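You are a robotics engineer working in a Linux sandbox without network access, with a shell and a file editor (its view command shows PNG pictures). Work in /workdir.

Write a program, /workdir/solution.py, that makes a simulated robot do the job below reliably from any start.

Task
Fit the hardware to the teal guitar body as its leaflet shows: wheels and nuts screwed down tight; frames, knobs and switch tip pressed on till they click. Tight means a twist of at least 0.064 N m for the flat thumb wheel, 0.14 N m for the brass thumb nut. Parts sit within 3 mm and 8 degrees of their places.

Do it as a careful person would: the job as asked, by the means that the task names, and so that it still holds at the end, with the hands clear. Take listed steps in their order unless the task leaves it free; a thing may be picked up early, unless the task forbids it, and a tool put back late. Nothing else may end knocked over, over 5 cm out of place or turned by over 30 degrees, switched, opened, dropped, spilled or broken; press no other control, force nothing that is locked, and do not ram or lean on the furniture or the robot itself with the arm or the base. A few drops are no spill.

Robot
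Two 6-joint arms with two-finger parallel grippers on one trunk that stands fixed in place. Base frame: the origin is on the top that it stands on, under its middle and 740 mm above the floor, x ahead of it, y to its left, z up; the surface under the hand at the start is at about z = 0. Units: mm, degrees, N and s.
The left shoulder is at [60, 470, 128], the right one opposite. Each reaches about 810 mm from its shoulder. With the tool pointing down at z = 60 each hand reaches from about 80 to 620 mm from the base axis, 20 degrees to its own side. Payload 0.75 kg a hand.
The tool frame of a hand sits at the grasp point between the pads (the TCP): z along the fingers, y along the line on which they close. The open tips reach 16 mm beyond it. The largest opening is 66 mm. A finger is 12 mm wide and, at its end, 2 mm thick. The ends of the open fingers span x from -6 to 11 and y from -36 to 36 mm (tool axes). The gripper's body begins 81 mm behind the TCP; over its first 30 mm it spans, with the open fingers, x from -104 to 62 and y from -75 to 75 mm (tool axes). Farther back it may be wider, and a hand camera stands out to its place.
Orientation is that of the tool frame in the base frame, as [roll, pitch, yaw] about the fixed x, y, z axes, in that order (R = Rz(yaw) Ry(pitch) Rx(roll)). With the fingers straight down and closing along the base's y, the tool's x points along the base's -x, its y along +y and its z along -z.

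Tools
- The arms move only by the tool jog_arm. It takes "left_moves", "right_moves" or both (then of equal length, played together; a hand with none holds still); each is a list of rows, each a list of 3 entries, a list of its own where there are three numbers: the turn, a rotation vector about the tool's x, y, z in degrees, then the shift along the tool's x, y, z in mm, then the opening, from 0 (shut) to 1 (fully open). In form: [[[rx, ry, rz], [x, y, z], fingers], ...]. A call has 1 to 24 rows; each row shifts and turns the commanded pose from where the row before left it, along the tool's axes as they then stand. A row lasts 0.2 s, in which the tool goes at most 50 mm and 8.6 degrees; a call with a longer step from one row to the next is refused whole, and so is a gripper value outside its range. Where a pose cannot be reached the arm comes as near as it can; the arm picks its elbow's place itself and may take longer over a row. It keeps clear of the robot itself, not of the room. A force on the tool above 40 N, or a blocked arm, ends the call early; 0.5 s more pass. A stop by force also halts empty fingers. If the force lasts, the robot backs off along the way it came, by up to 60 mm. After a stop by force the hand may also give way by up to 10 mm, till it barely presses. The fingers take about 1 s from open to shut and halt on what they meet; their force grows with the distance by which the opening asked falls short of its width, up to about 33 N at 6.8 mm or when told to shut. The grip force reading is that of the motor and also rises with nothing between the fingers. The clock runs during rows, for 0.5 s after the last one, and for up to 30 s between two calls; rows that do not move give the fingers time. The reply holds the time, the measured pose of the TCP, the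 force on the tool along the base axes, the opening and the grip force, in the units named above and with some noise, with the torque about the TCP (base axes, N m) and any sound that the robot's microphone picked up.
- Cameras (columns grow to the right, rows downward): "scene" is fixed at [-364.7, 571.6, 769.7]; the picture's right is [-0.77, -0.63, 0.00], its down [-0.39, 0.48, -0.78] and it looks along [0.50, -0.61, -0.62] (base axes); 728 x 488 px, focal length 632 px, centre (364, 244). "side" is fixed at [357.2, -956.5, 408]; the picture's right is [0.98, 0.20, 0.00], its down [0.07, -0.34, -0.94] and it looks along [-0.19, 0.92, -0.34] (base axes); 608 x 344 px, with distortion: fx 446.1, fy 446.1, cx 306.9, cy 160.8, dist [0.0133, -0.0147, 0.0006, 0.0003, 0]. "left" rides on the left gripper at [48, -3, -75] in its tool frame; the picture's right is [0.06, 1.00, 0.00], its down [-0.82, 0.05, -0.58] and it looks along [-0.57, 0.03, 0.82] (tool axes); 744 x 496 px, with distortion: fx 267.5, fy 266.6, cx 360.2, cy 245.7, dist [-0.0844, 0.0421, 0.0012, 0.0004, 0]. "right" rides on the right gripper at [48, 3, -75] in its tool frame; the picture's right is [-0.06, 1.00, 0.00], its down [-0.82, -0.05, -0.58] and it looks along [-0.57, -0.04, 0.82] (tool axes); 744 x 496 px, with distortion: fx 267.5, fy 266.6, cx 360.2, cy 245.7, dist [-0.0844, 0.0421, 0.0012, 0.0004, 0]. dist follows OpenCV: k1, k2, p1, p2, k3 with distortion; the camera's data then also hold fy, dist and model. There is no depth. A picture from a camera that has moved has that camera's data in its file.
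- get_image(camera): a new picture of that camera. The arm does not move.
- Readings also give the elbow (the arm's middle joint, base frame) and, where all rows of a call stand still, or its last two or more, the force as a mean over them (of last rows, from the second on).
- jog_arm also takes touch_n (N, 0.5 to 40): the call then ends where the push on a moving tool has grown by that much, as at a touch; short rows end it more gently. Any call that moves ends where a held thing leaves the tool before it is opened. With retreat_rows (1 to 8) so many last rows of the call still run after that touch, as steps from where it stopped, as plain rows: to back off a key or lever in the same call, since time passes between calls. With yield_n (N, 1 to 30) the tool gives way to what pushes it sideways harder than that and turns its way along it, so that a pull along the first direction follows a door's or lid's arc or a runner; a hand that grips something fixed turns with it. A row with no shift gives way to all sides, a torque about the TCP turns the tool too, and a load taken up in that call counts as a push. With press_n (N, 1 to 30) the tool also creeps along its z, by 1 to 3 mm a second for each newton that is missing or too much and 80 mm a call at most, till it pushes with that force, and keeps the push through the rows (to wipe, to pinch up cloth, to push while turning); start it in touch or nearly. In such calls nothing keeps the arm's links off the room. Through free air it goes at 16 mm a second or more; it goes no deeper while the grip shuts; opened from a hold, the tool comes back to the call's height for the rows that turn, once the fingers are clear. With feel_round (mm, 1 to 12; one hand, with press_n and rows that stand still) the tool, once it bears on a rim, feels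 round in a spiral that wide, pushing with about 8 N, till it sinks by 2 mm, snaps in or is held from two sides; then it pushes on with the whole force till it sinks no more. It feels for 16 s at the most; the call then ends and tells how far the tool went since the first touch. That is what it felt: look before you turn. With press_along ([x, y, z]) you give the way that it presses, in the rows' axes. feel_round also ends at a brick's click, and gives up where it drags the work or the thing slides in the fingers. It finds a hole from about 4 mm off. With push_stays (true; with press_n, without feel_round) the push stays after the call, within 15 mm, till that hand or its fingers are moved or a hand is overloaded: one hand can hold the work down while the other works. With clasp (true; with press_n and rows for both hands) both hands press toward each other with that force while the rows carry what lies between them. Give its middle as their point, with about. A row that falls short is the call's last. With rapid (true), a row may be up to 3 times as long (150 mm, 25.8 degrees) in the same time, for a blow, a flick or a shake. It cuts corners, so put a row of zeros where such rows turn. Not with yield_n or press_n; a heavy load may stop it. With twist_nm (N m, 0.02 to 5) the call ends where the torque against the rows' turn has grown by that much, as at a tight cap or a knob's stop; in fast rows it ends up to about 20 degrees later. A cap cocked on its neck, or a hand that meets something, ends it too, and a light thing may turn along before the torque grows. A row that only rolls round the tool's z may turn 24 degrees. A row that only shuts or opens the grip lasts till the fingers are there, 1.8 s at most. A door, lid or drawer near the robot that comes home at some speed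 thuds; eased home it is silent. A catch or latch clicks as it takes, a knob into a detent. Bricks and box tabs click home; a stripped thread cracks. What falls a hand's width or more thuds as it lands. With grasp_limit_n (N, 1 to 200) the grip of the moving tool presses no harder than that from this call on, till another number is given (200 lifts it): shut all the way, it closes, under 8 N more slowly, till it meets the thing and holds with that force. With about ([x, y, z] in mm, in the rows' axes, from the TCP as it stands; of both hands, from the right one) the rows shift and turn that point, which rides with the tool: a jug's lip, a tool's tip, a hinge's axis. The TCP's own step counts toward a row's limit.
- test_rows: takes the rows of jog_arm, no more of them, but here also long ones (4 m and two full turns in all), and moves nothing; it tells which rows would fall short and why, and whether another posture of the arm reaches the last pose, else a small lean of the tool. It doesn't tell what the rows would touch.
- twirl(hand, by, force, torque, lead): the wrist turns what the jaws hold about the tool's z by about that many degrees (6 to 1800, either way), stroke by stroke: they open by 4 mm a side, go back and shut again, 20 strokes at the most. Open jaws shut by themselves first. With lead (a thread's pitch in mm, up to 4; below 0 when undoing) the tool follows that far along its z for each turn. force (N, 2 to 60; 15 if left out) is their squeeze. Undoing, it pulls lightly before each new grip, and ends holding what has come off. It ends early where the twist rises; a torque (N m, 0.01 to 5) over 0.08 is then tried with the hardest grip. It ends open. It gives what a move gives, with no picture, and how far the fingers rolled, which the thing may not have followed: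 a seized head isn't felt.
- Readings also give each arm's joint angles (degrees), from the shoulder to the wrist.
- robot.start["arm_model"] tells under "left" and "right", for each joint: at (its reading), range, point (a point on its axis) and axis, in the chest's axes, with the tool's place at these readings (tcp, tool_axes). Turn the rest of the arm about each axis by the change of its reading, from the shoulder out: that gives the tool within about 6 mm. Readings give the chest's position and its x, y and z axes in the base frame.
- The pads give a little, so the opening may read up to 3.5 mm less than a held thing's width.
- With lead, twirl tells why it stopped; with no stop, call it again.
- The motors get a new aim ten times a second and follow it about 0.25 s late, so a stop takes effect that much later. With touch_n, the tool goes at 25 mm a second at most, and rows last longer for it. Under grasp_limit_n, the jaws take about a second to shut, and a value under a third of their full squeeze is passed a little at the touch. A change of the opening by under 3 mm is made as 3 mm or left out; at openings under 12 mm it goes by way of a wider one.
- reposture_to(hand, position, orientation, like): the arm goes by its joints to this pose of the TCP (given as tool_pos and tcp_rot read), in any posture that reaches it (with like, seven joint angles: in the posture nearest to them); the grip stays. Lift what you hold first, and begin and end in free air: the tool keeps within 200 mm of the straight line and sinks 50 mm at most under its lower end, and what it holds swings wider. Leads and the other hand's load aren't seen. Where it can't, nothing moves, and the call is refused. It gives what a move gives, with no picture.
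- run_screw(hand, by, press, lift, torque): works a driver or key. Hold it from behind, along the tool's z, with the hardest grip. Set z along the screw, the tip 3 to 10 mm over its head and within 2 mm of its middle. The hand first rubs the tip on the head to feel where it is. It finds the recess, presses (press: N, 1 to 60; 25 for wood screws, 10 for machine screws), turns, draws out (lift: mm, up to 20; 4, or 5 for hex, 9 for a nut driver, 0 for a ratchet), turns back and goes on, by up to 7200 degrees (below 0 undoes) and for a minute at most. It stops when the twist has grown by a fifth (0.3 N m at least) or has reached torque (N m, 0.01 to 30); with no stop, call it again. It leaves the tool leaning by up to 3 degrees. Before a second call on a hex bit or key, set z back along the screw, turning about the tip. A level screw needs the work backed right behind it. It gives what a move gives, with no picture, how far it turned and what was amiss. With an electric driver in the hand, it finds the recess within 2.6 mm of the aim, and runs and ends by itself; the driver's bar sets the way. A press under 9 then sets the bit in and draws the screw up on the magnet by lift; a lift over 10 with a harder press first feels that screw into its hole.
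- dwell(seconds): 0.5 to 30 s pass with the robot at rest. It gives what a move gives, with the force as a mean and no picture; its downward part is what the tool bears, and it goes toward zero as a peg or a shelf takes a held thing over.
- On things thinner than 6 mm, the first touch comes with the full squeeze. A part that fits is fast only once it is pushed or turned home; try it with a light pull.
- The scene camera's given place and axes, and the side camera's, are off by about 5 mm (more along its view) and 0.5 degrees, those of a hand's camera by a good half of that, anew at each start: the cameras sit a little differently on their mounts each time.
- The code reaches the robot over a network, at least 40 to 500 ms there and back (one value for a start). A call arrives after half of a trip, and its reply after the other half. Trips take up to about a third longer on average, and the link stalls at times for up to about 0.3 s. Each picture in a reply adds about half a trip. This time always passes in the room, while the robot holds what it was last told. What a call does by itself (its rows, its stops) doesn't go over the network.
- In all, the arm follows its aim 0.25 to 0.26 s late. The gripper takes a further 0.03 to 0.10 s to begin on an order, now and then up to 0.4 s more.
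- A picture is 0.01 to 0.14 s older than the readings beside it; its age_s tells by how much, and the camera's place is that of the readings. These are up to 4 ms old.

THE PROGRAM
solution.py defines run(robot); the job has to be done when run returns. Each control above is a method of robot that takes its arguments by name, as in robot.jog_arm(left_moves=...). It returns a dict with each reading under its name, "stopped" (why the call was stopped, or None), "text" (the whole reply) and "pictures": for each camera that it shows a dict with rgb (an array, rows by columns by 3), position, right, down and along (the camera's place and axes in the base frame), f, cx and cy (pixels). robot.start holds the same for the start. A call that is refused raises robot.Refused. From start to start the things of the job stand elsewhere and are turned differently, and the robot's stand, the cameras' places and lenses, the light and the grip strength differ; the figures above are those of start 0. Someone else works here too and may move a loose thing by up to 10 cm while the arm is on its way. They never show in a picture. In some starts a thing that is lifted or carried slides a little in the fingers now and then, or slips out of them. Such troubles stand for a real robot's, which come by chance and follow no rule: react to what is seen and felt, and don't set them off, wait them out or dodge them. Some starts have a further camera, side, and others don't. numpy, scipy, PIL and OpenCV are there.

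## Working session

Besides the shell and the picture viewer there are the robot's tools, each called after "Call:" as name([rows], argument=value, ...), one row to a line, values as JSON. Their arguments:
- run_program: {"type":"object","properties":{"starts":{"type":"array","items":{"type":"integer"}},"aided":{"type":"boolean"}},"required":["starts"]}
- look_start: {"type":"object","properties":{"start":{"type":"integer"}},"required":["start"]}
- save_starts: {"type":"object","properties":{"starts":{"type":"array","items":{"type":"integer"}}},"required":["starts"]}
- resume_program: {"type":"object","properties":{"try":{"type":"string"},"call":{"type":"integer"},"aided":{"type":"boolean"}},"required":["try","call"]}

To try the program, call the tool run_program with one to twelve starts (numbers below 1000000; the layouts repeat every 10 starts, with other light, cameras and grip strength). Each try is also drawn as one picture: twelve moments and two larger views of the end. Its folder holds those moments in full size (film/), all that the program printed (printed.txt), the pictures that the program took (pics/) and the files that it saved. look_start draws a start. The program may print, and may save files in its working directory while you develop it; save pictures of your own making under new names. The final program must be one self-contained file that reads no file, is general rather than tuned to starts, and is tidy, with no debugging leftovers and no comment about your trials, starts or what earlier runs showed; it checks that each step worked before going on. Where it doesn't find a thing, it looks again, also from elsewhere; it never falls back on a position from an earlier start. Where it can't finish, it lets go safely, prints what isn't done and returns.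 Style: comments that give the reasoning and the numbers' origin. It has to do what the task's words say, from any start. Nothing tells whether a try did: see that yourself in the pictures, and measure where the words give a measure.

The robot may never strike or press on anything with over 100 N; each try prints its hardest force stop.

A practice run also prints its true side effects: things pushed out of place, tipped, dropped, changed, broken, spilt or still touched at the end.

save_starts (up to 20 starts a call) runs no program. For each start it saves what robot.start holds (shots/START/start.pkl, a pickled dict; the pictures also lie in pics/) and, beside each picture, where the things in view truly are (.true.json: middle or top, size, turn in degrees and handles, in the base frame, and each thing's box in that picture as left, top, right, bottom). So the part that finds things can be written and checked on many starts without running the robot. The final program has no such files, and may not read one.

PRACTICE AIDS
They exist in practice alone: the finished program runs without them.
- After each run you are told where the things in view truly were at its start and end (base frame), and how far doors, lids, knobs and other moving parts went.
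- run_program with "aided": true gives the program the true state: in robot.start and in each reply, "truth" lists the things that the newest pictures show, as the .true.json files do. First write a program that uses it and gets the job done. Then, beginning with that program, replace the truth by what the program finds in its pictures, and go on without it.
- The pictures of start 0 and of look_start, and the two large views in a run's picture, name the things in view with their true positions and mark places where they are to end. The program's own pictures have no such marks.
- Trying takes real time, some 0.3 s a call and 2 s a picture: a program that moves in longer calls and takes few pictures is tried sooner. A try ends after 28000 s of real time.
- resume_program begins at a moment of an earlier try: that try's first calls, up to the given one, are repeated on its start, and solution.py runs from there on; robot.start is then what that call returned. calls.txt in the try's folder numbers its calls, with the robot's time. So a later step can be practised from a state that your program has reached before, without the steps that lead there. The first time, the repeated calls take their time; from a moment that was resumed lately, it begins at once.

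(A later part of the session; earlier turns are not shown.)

```bash
cd /workdir && cat src/7_find.py
```

```text
# ---------------------------------------------------------------- finding the parts

class Mosaic:
    """The edges of many pictures, laid into a plan of the bench at any height.

    Only edges that truly lie at that height fall on the same spot in all the pictures.
    """

    CELL, BLUR = 1.5, 1.6
    SLANT = 1.2   # tangent of the steepest slant at which a picture is still used

    def __init__(self, pictures):
        self.pictures = pictures
        eyes = np.array([picture.camera[:3, 3] for picture in pictures])
        self.corner = (eyes[:, :2] - eyes[:, 2:]).min(0).clip((-100, -560), None)
        far = (eyes[:, :2] + eyes[:, 2:]).max(0).clip(None, (720, 560))
        self.size = tuple(((far - self.corner) / self.CELL).astype(int))
        cells = np.stack(np.meshgrid(*[np.arange(2, n, 4) for n in self.size], indexing="ij"), -1)
        points = np.dstack([self.corner + cells * self.CELL, np.full(cells.shape[:2], 15)])
        views = sum(picture.shows(picture.pixels(points)) & self.steep(points - picture.camera[:3, 3])
                    for picture in pictures)
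        self.views = cv2.resize(views.astype(np.float32), self.size[::-1]).clip(1, None)
        edges = []
        for picture, eye in zip(pictures, eyes):
            rays, strength = copy(picture).edge_rays()   # the copy takes its blurred images with it
            steep = self.steep(rays[:, 0])
            edges.append((np.tile(eye, (steep.sum(), 1, 1)), rays[steep, :, :2] / rays[steep, :, 2:],
                          strength[steep]))
        self.eyes, self.slants, self.strengths = map(np.concatenate, zip(*edges))

    def steep(self, rays):
        return norm(rays[..., :2], axis=-1) < -self.SLANT * rays[..., 2]

    def draw(self, points, steps, weights, size):
        """Two planes with the length of the edges in each cell, by their doubled direction angle."""
        cells = np.round(points / self.CELL).astype(int)
        inside = np.all((cells >= 0) & (cells < size), axis=1)
        values = (weights * (steps @ (1, 1j)) ** 2 / (norm(steps, axis=1) + 1e-9))[inside]
        index = np.ravel_multi_index(cells[inside].T, size)
        return [np.bincount(index, part, np.prod(size)).reshape(size).astype(np.float32)
                for part in (values.real, values.imag)]

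    def plan(self, height):
        ends = self.eyes[..., :2] + self.slants * (height - self.eyes[..., 2:]) - self.corner
        planes = self.draw(ends.mean(1), ends[:, 1] - ends[:, 0], self.strengths, self.size)
        planes = [cv2.GaussianBlur(plane / self.views, (0, 0), self.BLUR / self.CELL) for plane in planes]
        return [plane / (np.hypot(*planes) / 0.4).clip(1) for plane in planes]

    def matches(self, shape, rest, period, allowed, count):
        """The poses at which a shape, lying as in rest but shifted and turned, fits the edges best."""
        points, directions = shape.contour(apply(inv(rest), (0, 0, 1e4)), smallest=8)
        points, directions = apply(rest, points), directions @ rest[:3, :3].T
        height, depth = np.percentile(points[:, 2], 60), 3.5
        if lean(rest) > 0.1:   # on its side it has edges at all heights
            height, depth = min(height, points[:, 2].mean()), 9
        top = np.abs(points[:, 2] - height) < depth
        points, directions = points[top], directions[top]
        across = points[:, :2] / np.abs(points[:, :2]).max(0)
        sides = np.eye(4)[np.c_[across, -across].argmax(1)]
        radius = norm(points[:, :2], axis=1).max()
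        half, planes, found = int(radius / self.CELL) + 2, self.plan(height), []
        for yaw in np.arange(0, max(period, 1e-3), min(3.5 / radius, 0.26)):
            at, along = (apply(turn(2, yaw), a)[:, :2] for a in (points, directions))
            pattern = self.draw(at + half * self.CELL, along, 1 / len(at), (2 * half + 1,) * 2)
            score = sum(cv2.filter2D(plane, -1, kernel, borderType=cv2.BORDER_CONSTANT)
                        for plane, kernel in zip(planes, pattern))
            peaks = np.argwhere((score > 0.1) & (score >= 0.9 * cv2.dilate(score, np.ones((5, 5)))))
            peaks = peaks[allowed(self.corner + peaks * self.CELL)]
            # One long edge can outdo a small part, so the two weakest of its four sides count.
            wanted = (along @ (1, 1j)) ** 2
            uv = (peaks[:, None] + at / self.CELL)[..., ::-1]
            each = lookup(planes[0], uv) * wanted.real + lookup(planes[1], uv) * wanted.imag
            merit = np.sort(each @ sides / sides.sum(0).clip(1), axis=1)[:, :2].mean(1)
            found += [(merit[i], self.corner + peaks[i] * self.CELL, yaw) for i in np.argsort(-merit)[:200]]
        chosen = []
        for merit, at, yaw in sorted(found, key=lambda f: -f[0]):
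            # A part on its side looks much the same from either end, so both ends get a chance.
            if all(norm(at - other) > 9 or abs(wrap(yaw - turned)) > 0.45 * period > 1.5
                   for other, turned in chosen):
                chosen.append((at, yaw))
            if len(chosen) == count:
                break
        return [standing(*at, 0, yaw) @ rest for at, yaw in chosen]


def shown(picture, shape, T):
    """The share of a shape's edges that a picture can show."""
    points = shape.contour(apply(inv(T), picture.camera[:3, 3]))[0]
    seen = apply(inv(picture.camera) @ T, points)
    return np.mean((seen[:, 2] > 15) & picture.shows(picture.project(seen)))


def close_ups(pictures, shape, T):
    """A shape's surroundings in the nearest pictures that show it."""
    rims = apply(T, corner_points(shape))
    near = sorted(pictures, key=lambda picture: norm(picture.camera[:3, 3] - rims.mean(0)))[:8]
    return [picture.window(rims) for picture in near if shown(picture, shape, T) > 0.75][:4]


def headings(pictures, kind, T):
    """The likeliest poses of a squat part on its side, of which a mosaic tells only where it lies."""
    centre, pictures = shift(*middle(kind, T)), close_ups(pictures, kind.shape, T)[:1]
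    poses = [centre @ turn(2, yaw * DEG) @ inv(centre) @ T for yaw in range(0, 360, 12)]
    return search(pictures, kind.shape, poses, grid((6, 1), (6, 1), (0, 1)), keep=2) if pictures else []


def appraise(pictures, shape, T):
    """Fit a shape in each of its close-ups: its pose, mean support and the fits."""
    centre, fits = apply(T, corner_points(shape).mean(0)), []
    for picture in close_ups(pictures, shape, T):
        # Away from the guitar, where the arms were surveyed, a picture's pose is some mm off.
        start = search([picture], shape, [T], grid((5, 1), (5, 1), (0, 1)), keep=1)[0]
        fits.append((picture, fit([picture], shape, start, (2, 2, 0.7, 0.01, 0.01, 0.07), (),
                                  (3, 2, 1.5), pivot=shift(*centre))))
    if not fits:
        return T, 0.0, []
    weights = np.array([f.support for _, f in fits]) + 1e-3
    step = np.average([to_vector(inv(T) @ f.pose) for _, f in fits], 0, weights ** 4)
    return T @ from_vector(step), weights.mean(), fits


def tint(picture, shape, T):
    """A shape's colour against the wood round it, as logarithms: brightness, and blue over red."""
    rims = corner_points(shape)
    centre = rims.mean(0)
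    inside = picture.pixels(apply(T, centre + 0.75 * (rims - centre)))
    around = picture.pixels(apply(T, centre) + along_circle(norm(rims - centre, axis=1).max() + 12, 0)[0])
    rgb, wood = (lookup(picture.fine, uv[picture.shows(uv) | ~picture.shows(uv).any()]) + 3
                 for uv in (inside, around))
    rgb = np.log(rgb / np.median(wood, 0))
    return np.percentile(rgb.mean(1), 35), np.median(rgb[:, 2] - rgb[:, 0])


def colour_gap(kind, fits):
    """How unlike the kind a fitted thing looks."""
    if kind.shape is PICKUP:
        # Glare can make a black cover bright, but never over half as bright as its steel poles.
        poles = np.array([points.mean(0) for points, _ in PICKUP.marks])
        cover, steel = ([np.median(lookup(picture.fine, picture.pixels(apply(f.pose, points)))) + 3
                         for picture, f in fits] for points in (poles * (0, 1, 1), poles))
        return float((np.mean(np.divide(cover, steel)) > 0.7) != (kind is SILVER_PICKUP))
    tints = np.array([tint(picture, kind.shape, f.pose) for picture, f in fits])
    if kind is SWITCH_TIP:
        # Cream lies between the wood (0 to 0.06) and steel (over 0.4).  Upright, it shows its shady side.
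        bright, blue = kind.colour if lean(fits[0][1].pose) > 45 * DEG else (0.1, 0.18)
        return 3 * abs(np.median(tints[:, 1]) - blue) + (tints[:, 0].max() < bright - 0.25)
    # Glare bleaches brass, so the yellowest view counts.
    return (0.3 * abs(tints[:, 0].mean().clip(BLACK[0], SILVER[0]) - kind.colour[0])
            + abs(tints[:, 1].min().clip(-0.3, 0.4) - np.clip(kind.colour[1], -0.3, 0.4)))


def teal_share(kind, fits):
    """How much of a fitted thing is the guitar's lacquer, seen between things that stand on it."""
    rims = corner_points(kind.shape)
    inner = rims + 0.25 * (rims.mean(0) - rims)
    rgb = np.vstack([lookup(picture.fine, picture.pixels(apply(f.pose, inner))) for picture, f in fits])
    return np.mean(tealness(*rgb.T) > 0.8)


def rests(kind, odd, fallen):
    """The ways in which a part may lie: its pose, the turn after which it looks the same, its floor.

    The odd ones are turned over, half on a rack's edge and, for one that has fallen, on the guitar.
    """
    usual, period = np.eye(4), 0 if kind.spins == ROUND else 2 * np.pi / kind.spins
    if kind is SWITCH_TIP:
        usual, period = lying(kind), 2 * np.pi
    if not odd:
        return [(shift(z=z) @ usual, period, min(z, BOARD)) for z in {0, BOARD, BOARD + kind.perch}]
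    # A small part that does not roll may also come to lie on the frames and the pickguard, or on
    # the pickups and the tailpiece.
    tops = BODY_HEIGHT + np.array((0, 10, 16) if period == 0 else (0,))
    ways = [(shift(z=z) @ usual, period, z) for z in tops]
    if kind.spins == ROUND and kind.height > 5:
        other, period = (np.eye(4), 0) if kind is SWITCH_TIP else (lying(kind), 2 * np.pi)
        ways += [(shift(z=z) @ other, period, z) for z in (0, BOARD, BODY_HEIGHT)]
        for angle in (-20, 20) if kind is SWITCH_TIP else (18, 32):
            tipped = turn(0, angle * DEG) @ usual
            ways.append((shift(z=-underside(kind, tipped)) @ tipped, 2 * np.pi, BOARD))
    return [way for way in ways if fallen or way[2] < BODY_HEIGHT]


def spot(picture, kind, T, reach, floors):
    """Fit a part that lies within reach of the pose T, in a picture from close by.

    floors are the heights of what it may lie on; with more than one it may also be tilted.
    """
    centre, upright = shift(*middle(kind, T)), flat(T)
    if kind.spins < ROUND:
        fans = [np.arange(-0.6 * reach, 0.6 * reach + 1, 2)]
    elif upright:
        fans = [[0]]
    else:
        fan = np.arange(-90, 90, 10) if reach > 5 else np.zeros(1)
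        fans = [fan, fan + 180]
    lifts = np.subtract(floors, underside(kind, T)) if reach > 5 else [0]
    spin = 1e-4 if kind.spins == ROUND and upright else 0.1

    def refit(P, tilt):
        for _ in range(2):
            found = fit([picture], kind.shape, P, (4, 4, 1.2, tilt, tilt, spin),
                        pivot=shift(*middle(kind, P)))
            if upright and tilt < 0.1:
                break
            P = found.pose
        return found

    def merit(found):
        # A part on its side looks much the same from either end, and one picture hardly tells how
        # high it lies.  So it takes clear proof to turn it round, or to put it on another floor.
        turned = found.pose[:3, 2] @ T[:3, 2] < np.cos(35 * DEG)
        moved = len(floors) > 1 and abs(middle(kind, found.pose)[2] - centre[2, 3]) > 4.5
        return found.support - 0.1 * turned - 0.2 * moved

    starts = []
    for fan, z in product(fans, lifts):
        poses = [shift(z=z) @ centre @ turn(2, yaw * DEG) @ inv(centre) @ T for yaw in fan]
        starts += search([picture], kind.shape, poses, grid((reach, 0.8), (reach, 0.8), (0, 1)), keep=5)
    best = max((refit(start, 0.01) for start in starts), key=merit)
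    if len(floors) > 1 and best.support < 0.75:
        tilted = max((refit(start, 0.2) for start in starts), key=merit)
        return tilted if merit(tilted) > merit(best) + 0.15 else best
    return best


def squared(kind, grip):
    """A part's pose in the tool's axes once the jaws have squared it up and centred it."""
    centre, axis = apply(grip, (0, 0, kind.grip)), grip[:3, 2]
    across = grip[:3, 0] * np.sign(grip[1, 0]) if kind.spins < ROUND else (0, 1, 0) - axis[1] * axis
    righting = Rotation.align_vectors([(0, 1, 0)], [across])[0].as_matrix()
    return pose(righting, centre * (1, 0, 1)) @ shift(*-centre) @ grip


def spot_in_hand(pictures, kind, grip):
    """Fit a held part, in the tool's axes.  It can only slide down, or turn about the closing line."""
    down = -pictures[-1].tool[2, :3]
    pads = shift(*PAD) @ turn(1, np.arctan2(down[0], down[2]))
    pictures = [copy(picture) for picture in pictures]
    for picture in pictures:
        picture.camera = picture.arm.mount
    spread = np.array([0.7, 0.3, 1.6, 0.015, 0.03, 0.1 if kind is PICKGUARD else 0.015])
    spread /= np.sqrt(len(pictures))   # they all show it from one side, and so err alike
    best = fit(pictures, kind.shape, grip, spread, pivot=pads)
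    if best.support < 0.9:
        poses = [pads @ turn(1, a * DEG) @ inv(pads) @ grip for a in range(-24, 25, 4)]
        far = max((fit(pictures, kind.shape, T, spread * (2, 1, 1, 1, 3, 1), pivot=pads)
                   for T in search(pictures, kind.shape, poses, grid((9, 0.7), (0, 1), (9, 0.7)))),
                  key=lambda f: f.support)
        if far.support > best.support + max(0.08, 0.4 * (1 - best.support)):
            best = far
    if kind.shape is PICKUP:
        # Glare shifts the rounded edges of a cover by up to 2 mm; the poles in its top are sharp.
        return best._replace(pose=fit(pictures, POLES, best.pose, spread, (), (3, 2, 1.5), pads).pose)
    return best


def spot_seated(picture, step, place, others):
    """Fit a part at its place: home, or caught higher up, level or tipped."""
    kind, heights = step.kind, np.arange(0, step.entry - step.seat + 2, 3)
    home = fit([picture], kind.shape, place, (1, 1, 2, 0.04, 0.04, 0.03), others)
    if home.support > 0.9 * kind.clarity:
        return home
    angles = (-16, -8, 8, 16) if kind.height < kind.width else ()   # a tall part would have toppled
    tips = [np.eye(4)] + [turn(axis, angle * DEG) for axis in (0, 1) for angle in angles]
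    poses = [shift(z=z) @ place @ tip for z in heights for tip in tips]
    caught = max((fit([picture], kind.shape, T, (2, 2, 2, 0.1, 0.1, 0.05), others)
                  for T in search([picture], kind.shape, poses, grid((4, 1), (4, 1), (0, 1)), keep=5)),
                 key=lambda f: f.support)
    return caught if caught.support > home.support + 0.15 else home


def spot_body(picture, body, fitted, others, reach=0):
    """Fit the body near a pose.  fitted are the parts on it, in its axes; others may hide some of it."""
    # From close by little of the outline shows, and that alone would let the fit slide along it.
    whole, starts = Assembly(BODY, fitted), [body]
    if reach:
        starts += search([picture], whole, [body @ turn(2, a * DEG) for a in range(-4, 5)],
                         grid((reach, 1), (reach, 1), (0, 1)), blur=1.5, keep=2)
    return max((fit([picture], whole, T, (3, 3, 2, 0.01, 0.01, 0.02), others, (5, 3, 2, 1.5))
                for T in starts), key=lambda f: f.support)


def spot_body_roughly(picture, start, others=()):
    return fit([picture], BODY, start, [10] * 3 + [0.07] * 3, others, (16, 12, 8, 5, 3, 2, 1.5))


def disc(radius, at):
    return along_circle(radius, 0, at)[0][:, :2]


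class Part:
    def __init__(self, kind, pose):
        self.kind, self.pose = kind, pose


class Bench:
    """What is known to be where."""

    def __init__(self, arms, body):
        self.body, self.loose, self.done, self.racks = body, [], [], {}
        self.doubted = []     # the parts that seemed to be somewhere from afar, but not from close by
        self.missed = []      # the tool poses from which the hand failed to see or to take a part
        self.fallen = {}      # the kinds of which one has gone missing, and the greatest height of that
        # Till the leaflet has been found, all the bench behind the guitar is left alone.
        self.card, self.card_margin = standing(*apply(body, (175, 60, 0))[:2], 0), 90
        angles = (np.arange(8) + 0.5) * np.pi / 4
        octagon = 110 * np.c_[np.cos(angles), np.sin(angles)]
        # The robot's trunk and the arms' feet, and the other jobs that lie left and right of this one.
        self.fixtures = [(75, disc(48, (0, 0))), (500, disc(30, (-15, 0))),
                         (40, rectangle(1000, 400, (300, 675))), (300, rectangle(300, 400, (660, 700))),
                         (100, rectangle(1000, 300, (300, -750)))]
        for arm in arms:
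            self.fixtures += [(14, octagon + arm.shoulder[:2]), (300, disc(66, arm.shoulder[:2]))]

    def seat(self, step, body=None):
        return (self.body if body is None else body) @ standing(*step.at, step.seat, step.yaw)

    def fitted(self, body=None, without=None):
        return [(step.kind.shape, self.seat(step, body)) for step in self.done if step is not without]

    def spare(self, kind):
        return [part for part in self.loose if part.kind is kind]

    def doubts(self, kind, T):
        return sum(part.kind is kind and norm(middle(kind, T) - middle(kind, part.pose)) < 10
                   for part in self.doubted)

    def mistrust(self, tools):
        """A cost for each of an array of tool poses, so that a failed grip is next tried from elsewhere."""
        return 5.0 * sum((1 - apart(tools, T) / (40 * DEG)).clip(0) for T in self.missed)

    def over_mat(self, point):
        return np.all(np.abs(apply(inv(self.body), point)[:2] - MAT_MIDDLE) < MAT_REACH)

    def slab(self):
        return BODY_HEIGHT, apply(self.body, body_outline(6)[0])[:, :2]

    def terrain(self, without=None, racks=True):
        things = [(BODY, self.body)] + self.fitted()
        things += [(part.kind.shape, part.pose) for part in self.loose if part is not without]
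        things += [(rack if racks else Shape(rack.solids[:1]), T) for rack, T in self.racks.items()]
        found = [column for thing in things for column in columns(*thing)]
        found.append(self.slab())
        # The leaflet leans back as a staircase; the wall stands 400 mm behind the body's origin.
        for depth in range(0, 160, 10):
            strip = rectangle(200 - depth, CARD_WIDTH + 2 * self.card_margin, (100 + depth / 2, 0))
            outline = apply(self.card, np.c_[strip, np.zeros(4)])[:, :2]
            found.append(((depth + 15) * np.tan(CARD_SLOPE), outline))
        found.append((500, rectangle(400, 1800, (self.body[0, 3] + 600, 0))))
        return Terrain(self.fixtures + found)

    def find_card(self, pictures):
        starts = [self.card @ turn(2, yaw * DEG) @ turn(1, -CARD_SLOPE) for yaw in np.arange(-9, 10, 1.5)]
        best = max((fit(pictures, CARD, T, (20, 20, 2, 0.003, 0.003, 0.1), (), (8, 5, 3, 2), shift(*T[:3, 3]))
                    for T in search(pictures, CARD, starts, grid((75, 3), (120, 3), (0, 1)), blur=2.5)),
                   key=lambda f: f.support)
        if best.support > 0.35:
            self.card, self.card_margin = standing(*best.pose[:2, 3], 0, heading(best.pose)), 10

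    def floors(self, part):
        """The heights at which a part may lie: at a rack it may be beside it, on its board or perched."""
        floor, terrain = underside(part.kind, part.pose), self.terrain(without=part, racks=False)
        rims = apply(part.pose, corner_points(part.kind.shape))
        heights = [z for z in {0, BOARD, BOARD + part.kind.perch}
                   if terrain.at(terrain.offers(min(z, BOARD)), rims).any() and abs(z - floor) < 9]
        return heights or [floor]

    def missing(self, kind):
        return sum(step.kind is kind and step not in self.done for step in STEPS) - len(self.spare(kind))

    def find_parts(self, pictures, last_resort=False):
        """Find the racks in the pictures, and add the missing parts that they show to the loose ones."""
        if not pictures:
            return
        for part in list(self.loose):
            # One that someone has moved, or that a finger has pushed aside, is found anew.
            _, support, fits = appraise(pictures, part.kind.shape, part.pose)
            if len(fits) > 2 and support < 0.55 * part.kind.clarity:
                note('   gone', part.kind.name, fmt(part.pose), round(support / part.kind.clarity, 2))   #D
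                self.loose.remove(part)
        mosaic = Mosaic(pictures)
        for rack in (WHEEL_RACK, RING_RACK):
            self.find_rack(rack, mosaic)
        # From afar a true part mostly has three quarters of its clarity or more, other things about 0.6.
        # As a last resort those get a close look too.
        for odd, least in [(False, 0.68), (True, 0.68)] + [(False, 0.58)] * last_resort:
            for kind in KINDS:
                if self.missing(kind) > 0:
                    self.find_kind(kind, mosaic, odd, least)

    def find_rack(self, rack, mosaic):
        terrain = self.terrain(racks=False)
        for T in mosaic.matches(rack, np.eye(4), np.pi, lambda at: terrain.at(terrain.heights, at) < 25, 2):
            T, support, _ = appraise(mosaic.pictures, rack, T)
            note('   rack', fmt(T), round(support, 2), len(_))   #D
            clear = np.median(terrain.at(terrain.near, apply(T, rack.solids[0].top[0]))) < 10
            if clear and support > (0.75 if rack in self.racks else 0.62):
                self.racks[rack] = standing(*T[:2, 3], 0, heading(T))
                return

    def known(self):
        """A height map of the posts and the known parts, grown by 5 mm: no other part can be in them."""
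        things = [(BODY, self.body)] + self.fitted() + [(part.kind.shape, part.pose) for part in self.loose]
        parts = Terrain([column for thing in things for column in columns(*thing)])
        return parts.grown(parts.heights, 5)

    def find_kind(self, kind, mosaic, odd, least):
        terrain, known, found = self.terrain(racks=False), self.known(), []
        bare = Terrain([self.slab()] + [columns(rack, T)[0] for rack, T in self.racks.items()])
        for rest, period, floor in rests(kind, odd, self.fallen.get(kind, 0) > BODY_HEIGHT):
            allowed = (bare if floor in (BOARD, BODY_HEIGHT) else terrain).offers(floor)
            grounds = [floor]   # what may be under it
            if floor == BOARD and (len(self.racks) < 2 or underside(kind, rest) < 1):
                grounds.append(0)   # it is on a rack that has not been found, or half on one
            if floor == BOARD and len(self.racks) < 2:
                allowed |= terrain.offers(0)
            # A part may lie on something as flat as the switch ring; what stands on a pot is a fitted knob.
            allowed &= known < floor + (3.5 if floor <= BODY_HEIGHT else 1.5)
            count = 14 if kind is SWITCH_TIP and not odd else 6   # the tip has few edges to stand out by
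            poses = mosaic.matches(kind.shape, rest, period, lambda at: terrain.at(allowed, at), count)
            if kind is not SWITCH_TIP and lean(rest) > 45 * DEG:
                poses = [P for T in poses for P in headings(mosaic.pictures, kind, T)]
            for T in poses:
                T, support, fits = appraise(mosaic.pictures, kind.shape, T)
                merit = support / kind.clarity - 0.2 * max(self.doubts(kind, T) - 1, 0)
                if merit > least:
                    # Colours are judged against the wood, which a part that fell on the mat is far from.
                    on_mat = kind in self.fallen and self.over_mat(middle(kind, T))
                    gap = 1.5 * teal_share(kind, fits) if on_mat else colour_gap(kind, fits)
                    # At a wrong height the pictures disagree about where it is.
                    scatter = norm(np.std([middle(kind, f.pose) for _, f in fits], 0))
                    # At a rack's edge both heights fit, and the rack's outline has to decide.
                    under = bare.at(bare.heights, apply(T, corner_points(kind.shape)))
                    merit -= 0.15 * (floor <= BOARD and BOARD * (np.mean(under > 0) > 0.3) not in grounds)
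                    note('   cand', kind.name, fmt(T), round(merit, 2), round(gap, 2), round(scatter, 1), len(fits))   #D
                    found += [(merit - gap / 2 - scatter / 20, T)] if gap < 0.55 else []
        for _, T in sorted(found, key=lambda f: -f[0]):
            rims = apply(T, corner_points(kind.shape))
            inside = terrain.at(known, np.vstack([rims.mean(0), rims])) > rims[:, 2].min() + 4.5
            if self.missing(kind) > 0 and inside.mean() < 0.5 and not inside[0]:
                self.loose.append(Part(kind, T))
                known = self.known()
```

```bash
cd /workdir && cat src/6_plan.py; sed -n 288,308p src/8_job.py
```

```text
# ---------------------------------------------------------------- room for the hand

def block(*ranges, step=20):
    axes = [np.linspace(a, b, int((b - a) / step) + 2) for a, b in ranges]
    return np.stack(np.meshgrid(*axes), -1).reshape(-1, 3)


# Behind the fingers (tool axes): their rail, the camera, the housing opposite it, the wrist.
HAND_POINTS = np.vstack([block((-45, 62), (-75, 75), (-111, -81)), block((36, 62), (-15, 15), (-81, -68)),
                         block((-104, -45), (-25, 25), (-111, -84)),
                         block((-125, -45), (-25, 25), (-160, -111), step=28),
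                         block((-35, 35), (-35, 35), (-235, -111), step=40)])


def finger_points(opening):
    """The fingers are wedges that widen all round from a tip of 9 by 2 mm."""
    return np.array([(x, side * (opening / 2 + y), 16.2 - s)
                     for s in (0, 4, 9, 15, 22, 30, 40, 52, 66, 82)
                     for x in np.linspace(-1 - 0.36 * s, 8 + 0.2 * s, 3)
                     for y in (0.1 * s, min(1.9 + 0.457 * s, 34)) for side in (-1, 1)])


def corner_points(shape):
    return np.vstack([rim[0] for solid in shape.solids for rim in (solid.top, solid.foot)])


def underside(kind, T):
    return apply(T, corner_points(kind.shape))[:, 2].min()


def middle(kind, T):
    return apply(T, (0, 0, kind.height / 2))


def columns(shape, T):
    """Height and plan outline of each of a shape's solids."""
    solids = [apply(T, np.vstack([solid.top[0], solid.foot[0]])) for solid in shape.solids]
    return [(p[:, 2].max(), cv2.convexHull(p[:, :2].astype(np.float32))[:, 0]) for p in solids]


class Terrain:
    """A height map of all that the hand has to stay above.

    Nothing on the bench overhangs, so from a pose that is clear the way straight up is too.
    """

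    CELL, CORNER, SIZE = 2.0, np.array([-300, -900]), (600, 900)

    def __init__(self, columns):
        heights = np.zeros(self.SIZE, np.float32)
        for height, outline in sorted(columns, key=lambda column: column[0]):
            cv2.fillPoly(heights, [self.cells(np.asarray(outline))[:, ::-1].copy()], float(height))
        # Things are grown by 2 mm for the fingers, which the camera guides, and by 10 mm for the rest.
        self.heights, self.near, self.wide = heights, self.grown(heights, 2), self.grown(heights, 10)

    def grown(self, heights, radius):
        n = 2 * int(radius / self.CELL) + 1
        return cv2.dilate(heights, cv2.getStructuringElement(cv2.MORPH_ELLIPSE, (n, n)))

    def cells(self, points):
        cells = np.round((points[..., :2] - self.CORNER) / self.CELL).astype(np.int32)
        return cells.clip(0, np.array(self.SIZE, np.int32) - 1)

    def at(self, heights, points):
        cells = self.cells(np.asarray(points))
        return heights[cells[..., 0], cells[..., 1]]

    def offers(self, floor):
        """A map of where there is something to lie on at this height, give or take 10 mm sideways."""
        return self.grown((np.abs(self.heights - floor) < 2.5).astype(np.uint8), 10) > 0

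    def room(self, heights, poses, points):
        """For each of an array of poses, the least height of its points over a map."""
        rooms = []
        for some in np.array_split(poses, len(poses) // 500 + 1):
            placed = points @ some[:, :3, :3].transpose(0, 2, 1) + some[:, None, :3, 3]
            rooms.append((placed[..., 2] - self.at(heights, placed)).min(1))
        return np.concatenate(rooms)


def raised(poses, heights):
    poses = poses.copy()
    poses[..., 2, 3] += heights
    return poses


def apart(tools, T):
    """The angle between each of an array of poses and T; infinite for those that are somewhere else."""
    traces = (tools[..., :3, :3] * T[:3, :3]).sum((-2, -1))
    near = norm(tools[..., :3, 3] - T[:3, 3], axis=-1) < 18
    return np.where(near, np.arccos(((traces - 1) / 2).clip(-1, 1)), np.inf)


def strain(arm, tools, rise=0):
    """How ill each of an array of poses suits the arm; infinite if it, or rise above it, is out of reach.

    Small steps are coarse with the elbow stretched or the wrist straight, and with the elbow
    folded the hand is close to the arm's own foot.
    """
    q = arm.angles(raised(tools, rise)) / DEG
    cost = ((55 - q[:, 2]).clip(0) / 22) ** 2 + ((35 - q[:, 4]).clip(0) / 15) ** 2
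    cost += ((q[:, 2] - 135).clip(0) / 15) ** 2
    cost += (q[:, 5] / 400) ** 2 + ((np.abs(q[:, 0]) - 68).clip(0) / 6) ** 2
    reached = arm.reaches(tools, 3 * DEG) & arm.reaches(raised(tools, rise), 3 * DEG)
    return np.where(reached, cost, np.inf)


def effort(arm, terrain, kind, tools, opening, rise):
    """The cost of working at each of an array of tool poses, and how far to stay above it.

    A slanting hand sees less well from where its camera is, and a crowded one may touch things.
    The fingertips keep 2.5 mm over what a part lies on, as they sink a little on shutting and
    would bear in its stead; a thin part leaves less room for that.
    """
    clearance = min(2.5, (kind.height - 2.5) / 2.6)
    cost, lift = np.full(len(tools), np.inf), np.zeros(len(tools))
    some = (tools[:, 2, 2] < -np.cos(58 * DEG)) & (np.abs(tools[:, 2, 1]) < np.sin(37 * DEG))
    cost[some] = strain(arm, tools[some], rise)
    some = np.isfinite(cost)
    T, fingers = tools[some], finger_points(opening)
    lift[some] = (clearance - terrain.room(terrain.near, T, fingers)).clip(0)
    crowding = (-1.5 - terrain.room(terrain.wide, T, fingers)).clip(0, 8)
    headroom = terrain.room(terrain.wide, T, HAND_POINTS) + lift[some]
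    slant, roll = np.arccos((-T[:, 2, 2]).clip(-1, 1)) / DEG, np.arcsin(T[:, 2, 1]) / DEG
    cost[some] += ((slant / 25) ** 2 + (roll / 10) ** 2 + (-T[:, 2, 0]).clip(0)
                   + lift[some] / 10 + (lift[some] - MOST_LIFT).clip(0) ** 2 + crowding / 8
                   + ((20 - headroom).clip(0) / 12) ** 2 + np.where(headroom < 6, np.inf, 0))
    return cost, lift


@lru_cache(None)
def grips(kind):
    """Tool poses in a part's axes: jaws across its width, at all slants about the closing line."""
    sides = (1, -1) if kind.spins == 1 else (1,)
    return np.array([shift(z=kind.grip) @ turn(2, side * np.pi / 2) @ turn(1, pitch * DEG)
                     @ DOWN @ shift(*-PAD)
                     for side in sides for pitch in range(-180, 180, 5)])


# By how much the jaws are wider than a part: to take it, to let it go, and at the least.
OPEN_GAP, RELEASE_GAP, SHUT_GAP = 14, 9, 3
PICK_RISE = 40      # from this far above its grip the camera finds a part
HOVERS = (32, 18, 9)   # from these heights over its place the camera guides a held part
MOST_LIFT = 3.5     # any higher than its grip, the pads would hardly cover a part
# A part that lies at start is taken at the tool pose pick, with the jaws open to opening and a
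# width of span between them.  purpose is "fit", "regrip" or "shove"; it is put down at goal.
Transfer = namedtuple("Transfer", "cost arm start pick opening span goal purpose")


class Holds:
    """The ways to hold a part that lies at T: a row for each grip, a column for each of its spins."""

    def __init__(self, arm, terrain, kind, T, gap=OPEN_GAP, rise=PICK_RISE):
        self.kind, self.parts = kind, spun(kind, T)
        cost, lift = effort(arm, terrain, kind, self.tools.reshape(-1, 4, 4), kind.width + gap, rise)
        # The grip lies above a part's middle, so that upside down it leaves more to spare.
        cost[lift > MOST_LIFT + (T[2, 2] < -0.5) * (2 * kind.grip - kind.height)] = np.inf
        self.cost, self.lift = (a.reshape(-1, kind.spins).astype(np.float32) for a in (cost, lift))

    @property
    def tools(self):
        return self.parts[None] @ grips(self.kind)[:, None]


def transfer(kind, picks, places, purpose):
    """The best arm and grip, from each arm's holds where the part is and where it is to be."""
    totals = {arm: picks[arm].cost.min(1) + places[arm].cost.min(1) for arm in picks}
    arm = min(totals, key=lambda arm: totals[arm].min())
    here, there, grip = picks[arm], places[arm], totals[arm].argmin()
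    i, j = here.cost[grip].argmin(), there.cost[grip].argmin()
    pick = shift(z=max(here.lift[grip, i], there.lift[grip, j])) @ here.parts[i] @ grips(kind)[grip]
    return Transfer(totals[arm][grip], arm, here.parts[i], pick,
                    min(kind.width + OPEN_GAP, FULL_OPENING), kind.width, there.parts[j], purpose)


def spun(kind, T):
    """The pose T turned in every way that leaves the part the same."""
    return np.array([T @ turn(2, 2 * np.pi * i / kind.spins) for i in range(kind.spins)])


def lying(kind):
    return shift(z=kind.width / 2) @ turn(0, np.pi / 2) @ shift(z=-kind.height / 2)


def free_spots(terrain, kind):
    """Poses on the bare bench in which a part may be put down for a new grip."""
    yaws = np.arange(0, 2 * np.pi / kind.spins, 30 * DEG)
    rests = [turn(2, yaw) for yaw in yaws]
    if kind.spins == ROUND and kind.height > 5:
        rests += [turn(2, yaw) @ lying(kind) for yaw in np.arange(12) * 30 * DEG]
    spots = np.array([shift(x + 330, y) @ rest for x, y in grid((180, 60), (420, 60)) for rest in rests])
    return spots[terrain.room(terrain.wide, spots, corner_points(kind.shape) * 1.2) > -2.8]


def onward_costs(stops, places):
    """The cost of the way to a part's place from each of many spots, by way of up to two others."""
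    def by_grip(holds):
        return np.concatenate([each.cost.min(1) for each in holds.values()])

    costs, from_hand = np.array([by_grip(holds) for holds in stops]), by_grip(places)
    for _ in range(3):
        from_spot = (costs + from_hand).min(1)
        from_hand = np.minimum(from_hand, (costs + from_spot[:, None]).min(0) + DETOUR)
    return from_spot


def plan(arms, bench, part, step):
    """The next transfer of a part toward a step's place: straight there, or to a spot for a new grip."""
    kind, terrain, goal = part.kind, bench.terrain(without=part), bench.seat(step)

    def each(T, *options):
        return {arm: Holds(arm, terrain, kind, T, *options) for arm in arms}

    picks, places = each(part.pose), each(goal, SHUT_GAP, step.entry - step.seat + HOVERS[0])
    # The hand has to turn about a thread's axis, and a part twists out of a slanting grip when pressed.
    steepest = {"screw": 2, "press": 22, None: 90}[step.finish] * DEG
    for arm in arms:
        places[arm].cost[places[arm].tools[..., 2, 2] > -np.cos(steepest)] = np.inf
        picks[arm].cost[:] += bench.mistrust(picks[arm].tools)
        if kind is SWITCH_RING and RING_RACK in bench.racks and part.pose[2, 3] > BOARD + 4:
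            # The ribs under the ring reach its rim, and jaws that caught them would lift the whole
            # rack.  They leave the most room for jaws that close across the rack.
            picks[arm].cost[:] += 30 * (picks[arm].tools[..., :3, 1] @ bench.racks[RING_RACK][:3, 0]) ** 2
    stops = None
    for _ in range(30):
        best = transfer(kind, picks, places, "fit")
        if best.cost > DETOUR + 1 and any(np.isfinite(here.cost).any() for here in picks.values()):
            stops = stops or [each(spot) for spot in free_spots(terrain, kind)]
            for holds, onward in zip(stops, onward_costs(stops, places)):
                first = transfer(kind, picks, holds, "regrip")
                if first.cost + DETOUR + onward < best.cost:
                    best = first._replace(cost=first.cost + DETOUR + onward)
        if not np.isfinite(best.cost) or best.arm.allows(best.pick):
            return best
        here = picks[best.arm]
        here.cost[apart(here.tools, best.pick) < 12 * DEG] = np.inf   # the robot itself is in the way
    return best._replace(cost=np.inf)


def pinches(kind, T):
    """Rough grips on a part, askew or off its middle: their cost, tool poses, opening and span."""
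    z = max(apply(T, (0, 0, kind.grip))[2], middle(kind, T)[2])
    pieces = [kind.shape] + [Shape([bar]) for bar in kind.shape.solids if kind is CREAM_FRAME]
    slants = np.array([turn(2, flip) @ turn(1, pitch * DEG) @ DOWN @ shift(*-PAD)
                       for flip in (0, np.pi) for pitch in range(-55, 56, 5)])
    # A slanting finger passes beside the part for longer than it is wide: from first to last.
    fingers = np.array([apply(slant, finger_points(0)) for slant in slants])
    low = fingers[..., 0] * (z + fingers[..., 2] < apply(T, corner_points(kind.shape))[:, 2].max() + 2)
    first, last = low.min(1, keepdims=True) - 2, low.max(1, keepdims=True) + 2
    for piece in pieces:
        rims = apply(T, corner_points(piece))
        centre, size, angle = cv2.minAreaRect(rims[:, :2].astype(np.float32))
        for yaw, (length, span) in ((angle, size), (angle + 90, size[::-1])):
            # Jaws that shut askew turn the part square.
            for askew in np.array([0, -18, 18, -27, 27, -35, 35, -45, 45, -55, 55]) * DEG:
                for along in (0, -0.25, 0.25, -0.4, 0.4) if length > 40 else (0, -0.25, 0.25):
                    at = standing(*centre, z, yaw * DEG) @ shift(along * length) @ turn(2, askew)
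                    x, y, _ = apply(inv(at), rims).T
                    widths = 2 * (np.abs(y) * ((x > first) & (x < last))).max(1)
                    openings = 3 * np.ceil((widths.clip(span) + RELEASE_GAP) / 3)
                    for opening in np.unique(openings[openings <= FULL_OPENING]):
                        yield 8 * askew ** 2 + 4 * abs(along), at @ slants[openings == opening], opening, span


def plan_shove(arms, bench, part):
    """For a part that no proper grip fits: pinch it and draw it across the bench to a better spot."""
    kind, terrain, start = part.kind, bench.terrain(without=part), part.pose
    options = []
    for price, tools, opening, span in pinches(kind, start):
        for arm in arms:
            cost, lift = effort(arm, terrain, kind, tools, opening, PICK_RISE)
            picks, cost = raised(tools, lift), cost + price + bench.mistrust(tools)
            options += [Transfer(cost[i], arm, start, picks[i], opening, span, None, "shove")
                        for i in np.nonzero(np.isfinite(cost) & (lift < MOST_LIFT))[0]]
    rims, spots = corner_points(kind.shape), []
    for step in grid((140, 20), (140, 20), (0, 1)):
        way = np.array([shift(*s * step) @ start for s in np.linspace(0.15, 1, 18)])
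        if (30 < norm(step) < 150 and terrain.room(terrain.near, way, rims).min() > -3
                and terrain.room(terrain.wide, way[-1:], rims)[0] > -3):
            ease = min(Holds(arm, terrain, kind, way[-1]).cost.min() for arm in arms)
            spots.append((min(ease, 60 - step[0] / 10) + norm(step) / 50, step))
    spots.sort(key=lambda spot: spot[0])
    for option in sorted(options, key=lambda option: option.cost)[:300:5]:
        for _, step in spots if option.arm.allows(option.pick) else []:
            way = np.array([shift(*s * step) @ option.pick for s in np.linspace(0, 1, 12)])
            cost, lift = effort(option.arm, terrain, kind, way, option.opening, PICK_RISE)
            if np.isfinite(cost).all() and lift.max() < MOST_LIFT and option.arm.allows(way[-1]):
                return option._replace(goal=shift(*step) @ start)
    return None


DETOUR = 3.0                    # the cost of putting a part down and taking it up again
TRAVEL_HEIGHT = 90              # 20 mm over the tallest of the guitar's hardware
SIGHT = np.array([-0.33, 0, 0.944])   # tool axes; toward the part of the picture that the fingers leave free


def viewpoint(arm, terrain, point, distance, yaw, pitch=0.0):
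    """A tool pose from which the camera sees the point, as near as may be to a yaw and pitch."""
    turns = grid((180 * DEG, 15 * DEG), (40 * DEG, 10 * DEG))
    tools = np.array([turn(2, yaw + a) @ turn(1, pitch + b) @ DOWN for a, b in turns])
    tools[:, :3, 3] = point - tools[:, :3, :3] @ (arm.mount[:3, 3] + distance * SIGHT)
    cost = strain(arm, tools) / 4 + ((turns / (40 * DEG, 20 * DEG)) ** 2).sum(1)
    room = terrain.room(terrain.wide, tools, np.vstack([HAND_POINTS, finger_points(arm.opening)]))
    cost[room < 25] = np.inf
    for i in np.argsort(cost)[:12]:
        if np.isfinite(cost[i]) and arm.allows(tools[i]):
            return tools[i]
    raise NoWay("the camera cannot get to see it")


def parking(arm):
    """Out of the other hand's way and clear of the work, near to where the hands start."""
    return standing(300, 380 * np.sign(arm.shoulder[1]), 220) @ DOWN


def travel(arm, terrain, T, load=np.zeros((0, 3))):
    """Go up, swing over and come down at T.  load has the points of a held part, in tool axes."""
    points = np.vstack([HAND_POINTS, finger_points(arm.opening), load])
    margin = np.array([0, 2, 6, 2, 4, 0]) * DEG

    def overhead(P):
        lack = max(TRAVEL_HEIGHT - apply(P, points)[:, 2].min(), 0)
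        options = raised(np.array([P] * 11), np.linspace(lack, 0, 11))
        return options[np.argmax(np.r_[arm.reaches(options[:-1], margin), True])]

    up, over = overhead(arm.tool), overhead(T)
    first, last, park = arm.inverse(np.array([up, over, parking(arm)]))
    midway = arm.forward((first + last) / 2)
    # Near the leaflet there may be no room for the hand to roll; at its parking place there is.
    aside = [arm.forward(np.r_[park[:5], q[5]]) for q in (first, last)]
    for stops in ([], [shift(z=40) @ midway], [shift(z=90) @ midway], [parking(arm)], aside):
        q = arm.inverse(np.array([up] + stops + [over]))
        way = np.array([arm.forward(p) for a, b in zip(q, q[1:]) for p in np.linspace(a, b, 30)])
        room = terrain.room(terrain.wide, way, points)
        if room.min() > min(12, room[0] - 1, room[-1] - 1) and all(arm.reaches(P) for P in stops):
            arm.follow(arm.line(up, 30) + stops + [over] + arm.line(T, 30, over))
            return
    raise NoWay("the hand has no clear way")
            arm.move(shift(z=height) @ goal @ inv(self.grip))
        arm.lower(goal @ inv(self.grip), 12)
        note('put down', fmt(goal), 'sunk %.1f' % -arm.miss(goal @ inv(self.grip))[2])   #D
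        self.bench.loose.append(Part(kind, shift(*arm.miss(goal @ inv(self.grip))[:2]) @ goal))
        self.let_go()

    def let_go(self):
        arm = self.arm
        arm.relax()
        arm.set_fingers(max(arm.width + 1.5, self.span) + RELEASE_GAP)
        self.held = None
        arm.move(shift(z=35) @ arm.tool, 8)

    # -------- fitting

    def see_place(self, picture, step, seat, hiding, reach=0):
        """Where a picture shows the pose seat, which is in the body's axes."""
        body = self.body
        found = spot_body(picture, body, self.bench.fitted(np.eye(4)), hiding, reach)
        note('  body', fv(inv(body @ seat) @ found.pose @ seat), round(found.support, 2), found.count)   #D
        if found.support < 0.5:
```

```bash
cd /workdir && ls runs/ | tail -12; cat tmp/s.sh; grep -n "TROUBLE\|=====" runs/032_start140/notes.txt | cut -c1-140 | head -70
```

```text
031_start135
031_start136
031_start137
031_start139
032_start140
032_start141
032_start142
032_start143
032_start144
032_start145
032_start146
032_start147
#!/bin/bash
# compact per-step summary: s.sh RUN
python3 - "$@" <<'P'
import sys,re,glob
for d in sorted(glob.glob(f'/workdir/runs/{sys.argv[1]}*')):
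    out=[]; cur=None; L=open(d+'/notes.txt').read().split('\n')
    for l in L:
        m=re.match(r'\[(\d+)\] +(.*)',l)
        if not m:
            if 'Error' in l or 'Trouble:' in l: out.append(' !!'+l[:150])
            continue
        n,t=m.groups(); w=t.split()
        if w[0]=='=====': out.append(f' |{w[1]}' if w[1]!=cur else ''); cur=w[1]
        elif w[0]=='TROUBLE': out.append(f' @{n}!{re.sub(r"stopped in row .*?: ","",t[8:])[:28]}!')
        elif w[0] in('felt','reset','seek','shoved'): out.append({'felt':'f','reset':'r','seek':'s','shoved':'V'}[w[0]])
        elif t.startswith('put down'): out.append('P')
        elif w[0]=='missing' and w[1]!='[]': out.append(' '+t)
        elif w[0]=='real': out.append(' '+t)
        elif w[0]=='REFUSED': out.append(' REFUSED')
    print(d.split('/')[-1]+':'+''.join(out))
P
41:[131] ===== 0 silver pickup  
61:[163] ===== 1 black pickup  
83:[210] ===== 2 pickup frame  
108:[243] ===== 3 pickup frame  
143:[301] ===== 4 thumb wheel  
174:[380] ===== 5 thumb wheel  
205:[456] ===== 6 tailpiece  
265:[549] ===== 7 bridge  
285:[580] ===== 8 thumb nut  
329:[701] ===== 9 thumb nut  
336:[716] TROUBLE stopped in row 4 (right hand): the held thing left the tool
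337:[720] ===== 9 thumb nut  
358:[756] TROUBLE it did not go onto its place
359:[758] ===== 9 thumb nut held 
370:[767] TROUBLE it did not go onto its place
371:[769] ===== 9 thumb nut held 
384:[784] TROUBLE it did not go onto its place
385:[786] ===== 9 thumb nut held 
391:[798] TROUBLE the grip does not suit the place
392:[800] ===== 9 thumb nut  
429:[872] TROUBLE it did not go onto its place
430:[874] ===== 9 thumb nut held 
441:[883] TROUBLE it did not go onto its place
442:[885] ===== 9 thumb nut held 
453:[898] TROUBLE it did not go onto its place
454:[900] ===== 9 thumb nut held 
460:[912] TROUBLE the grip does not suit the place
461:[914] ===== 9 thumb nut  
500:[995] TROUBLE it has not caught its thread
501:[997] ===== 9 thumb nut held 
512:[1008] TROUBLE it did not go onto its place
513:[1010] ===== 9 thumb nut held 
524:[1019] TROUBLE it did not go onto its place
525:[1021] ===== 9 thumb nut held 
531:[1033] TROUBLE the grip does not suit the place
532:[1035] ===== 9 thumb nut  
647:[1309] ===== 10 switch ring  
669:[1344] ===== 11 pickguard  
688:[1373] ===== 12 switch tip  
741:[1483] ===== 13 black knob  
762:[1516] ===== 14 black knob  
781:[1543] ===== 15 gold knob  
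802:[1577] ===== 16 gold knob  
```

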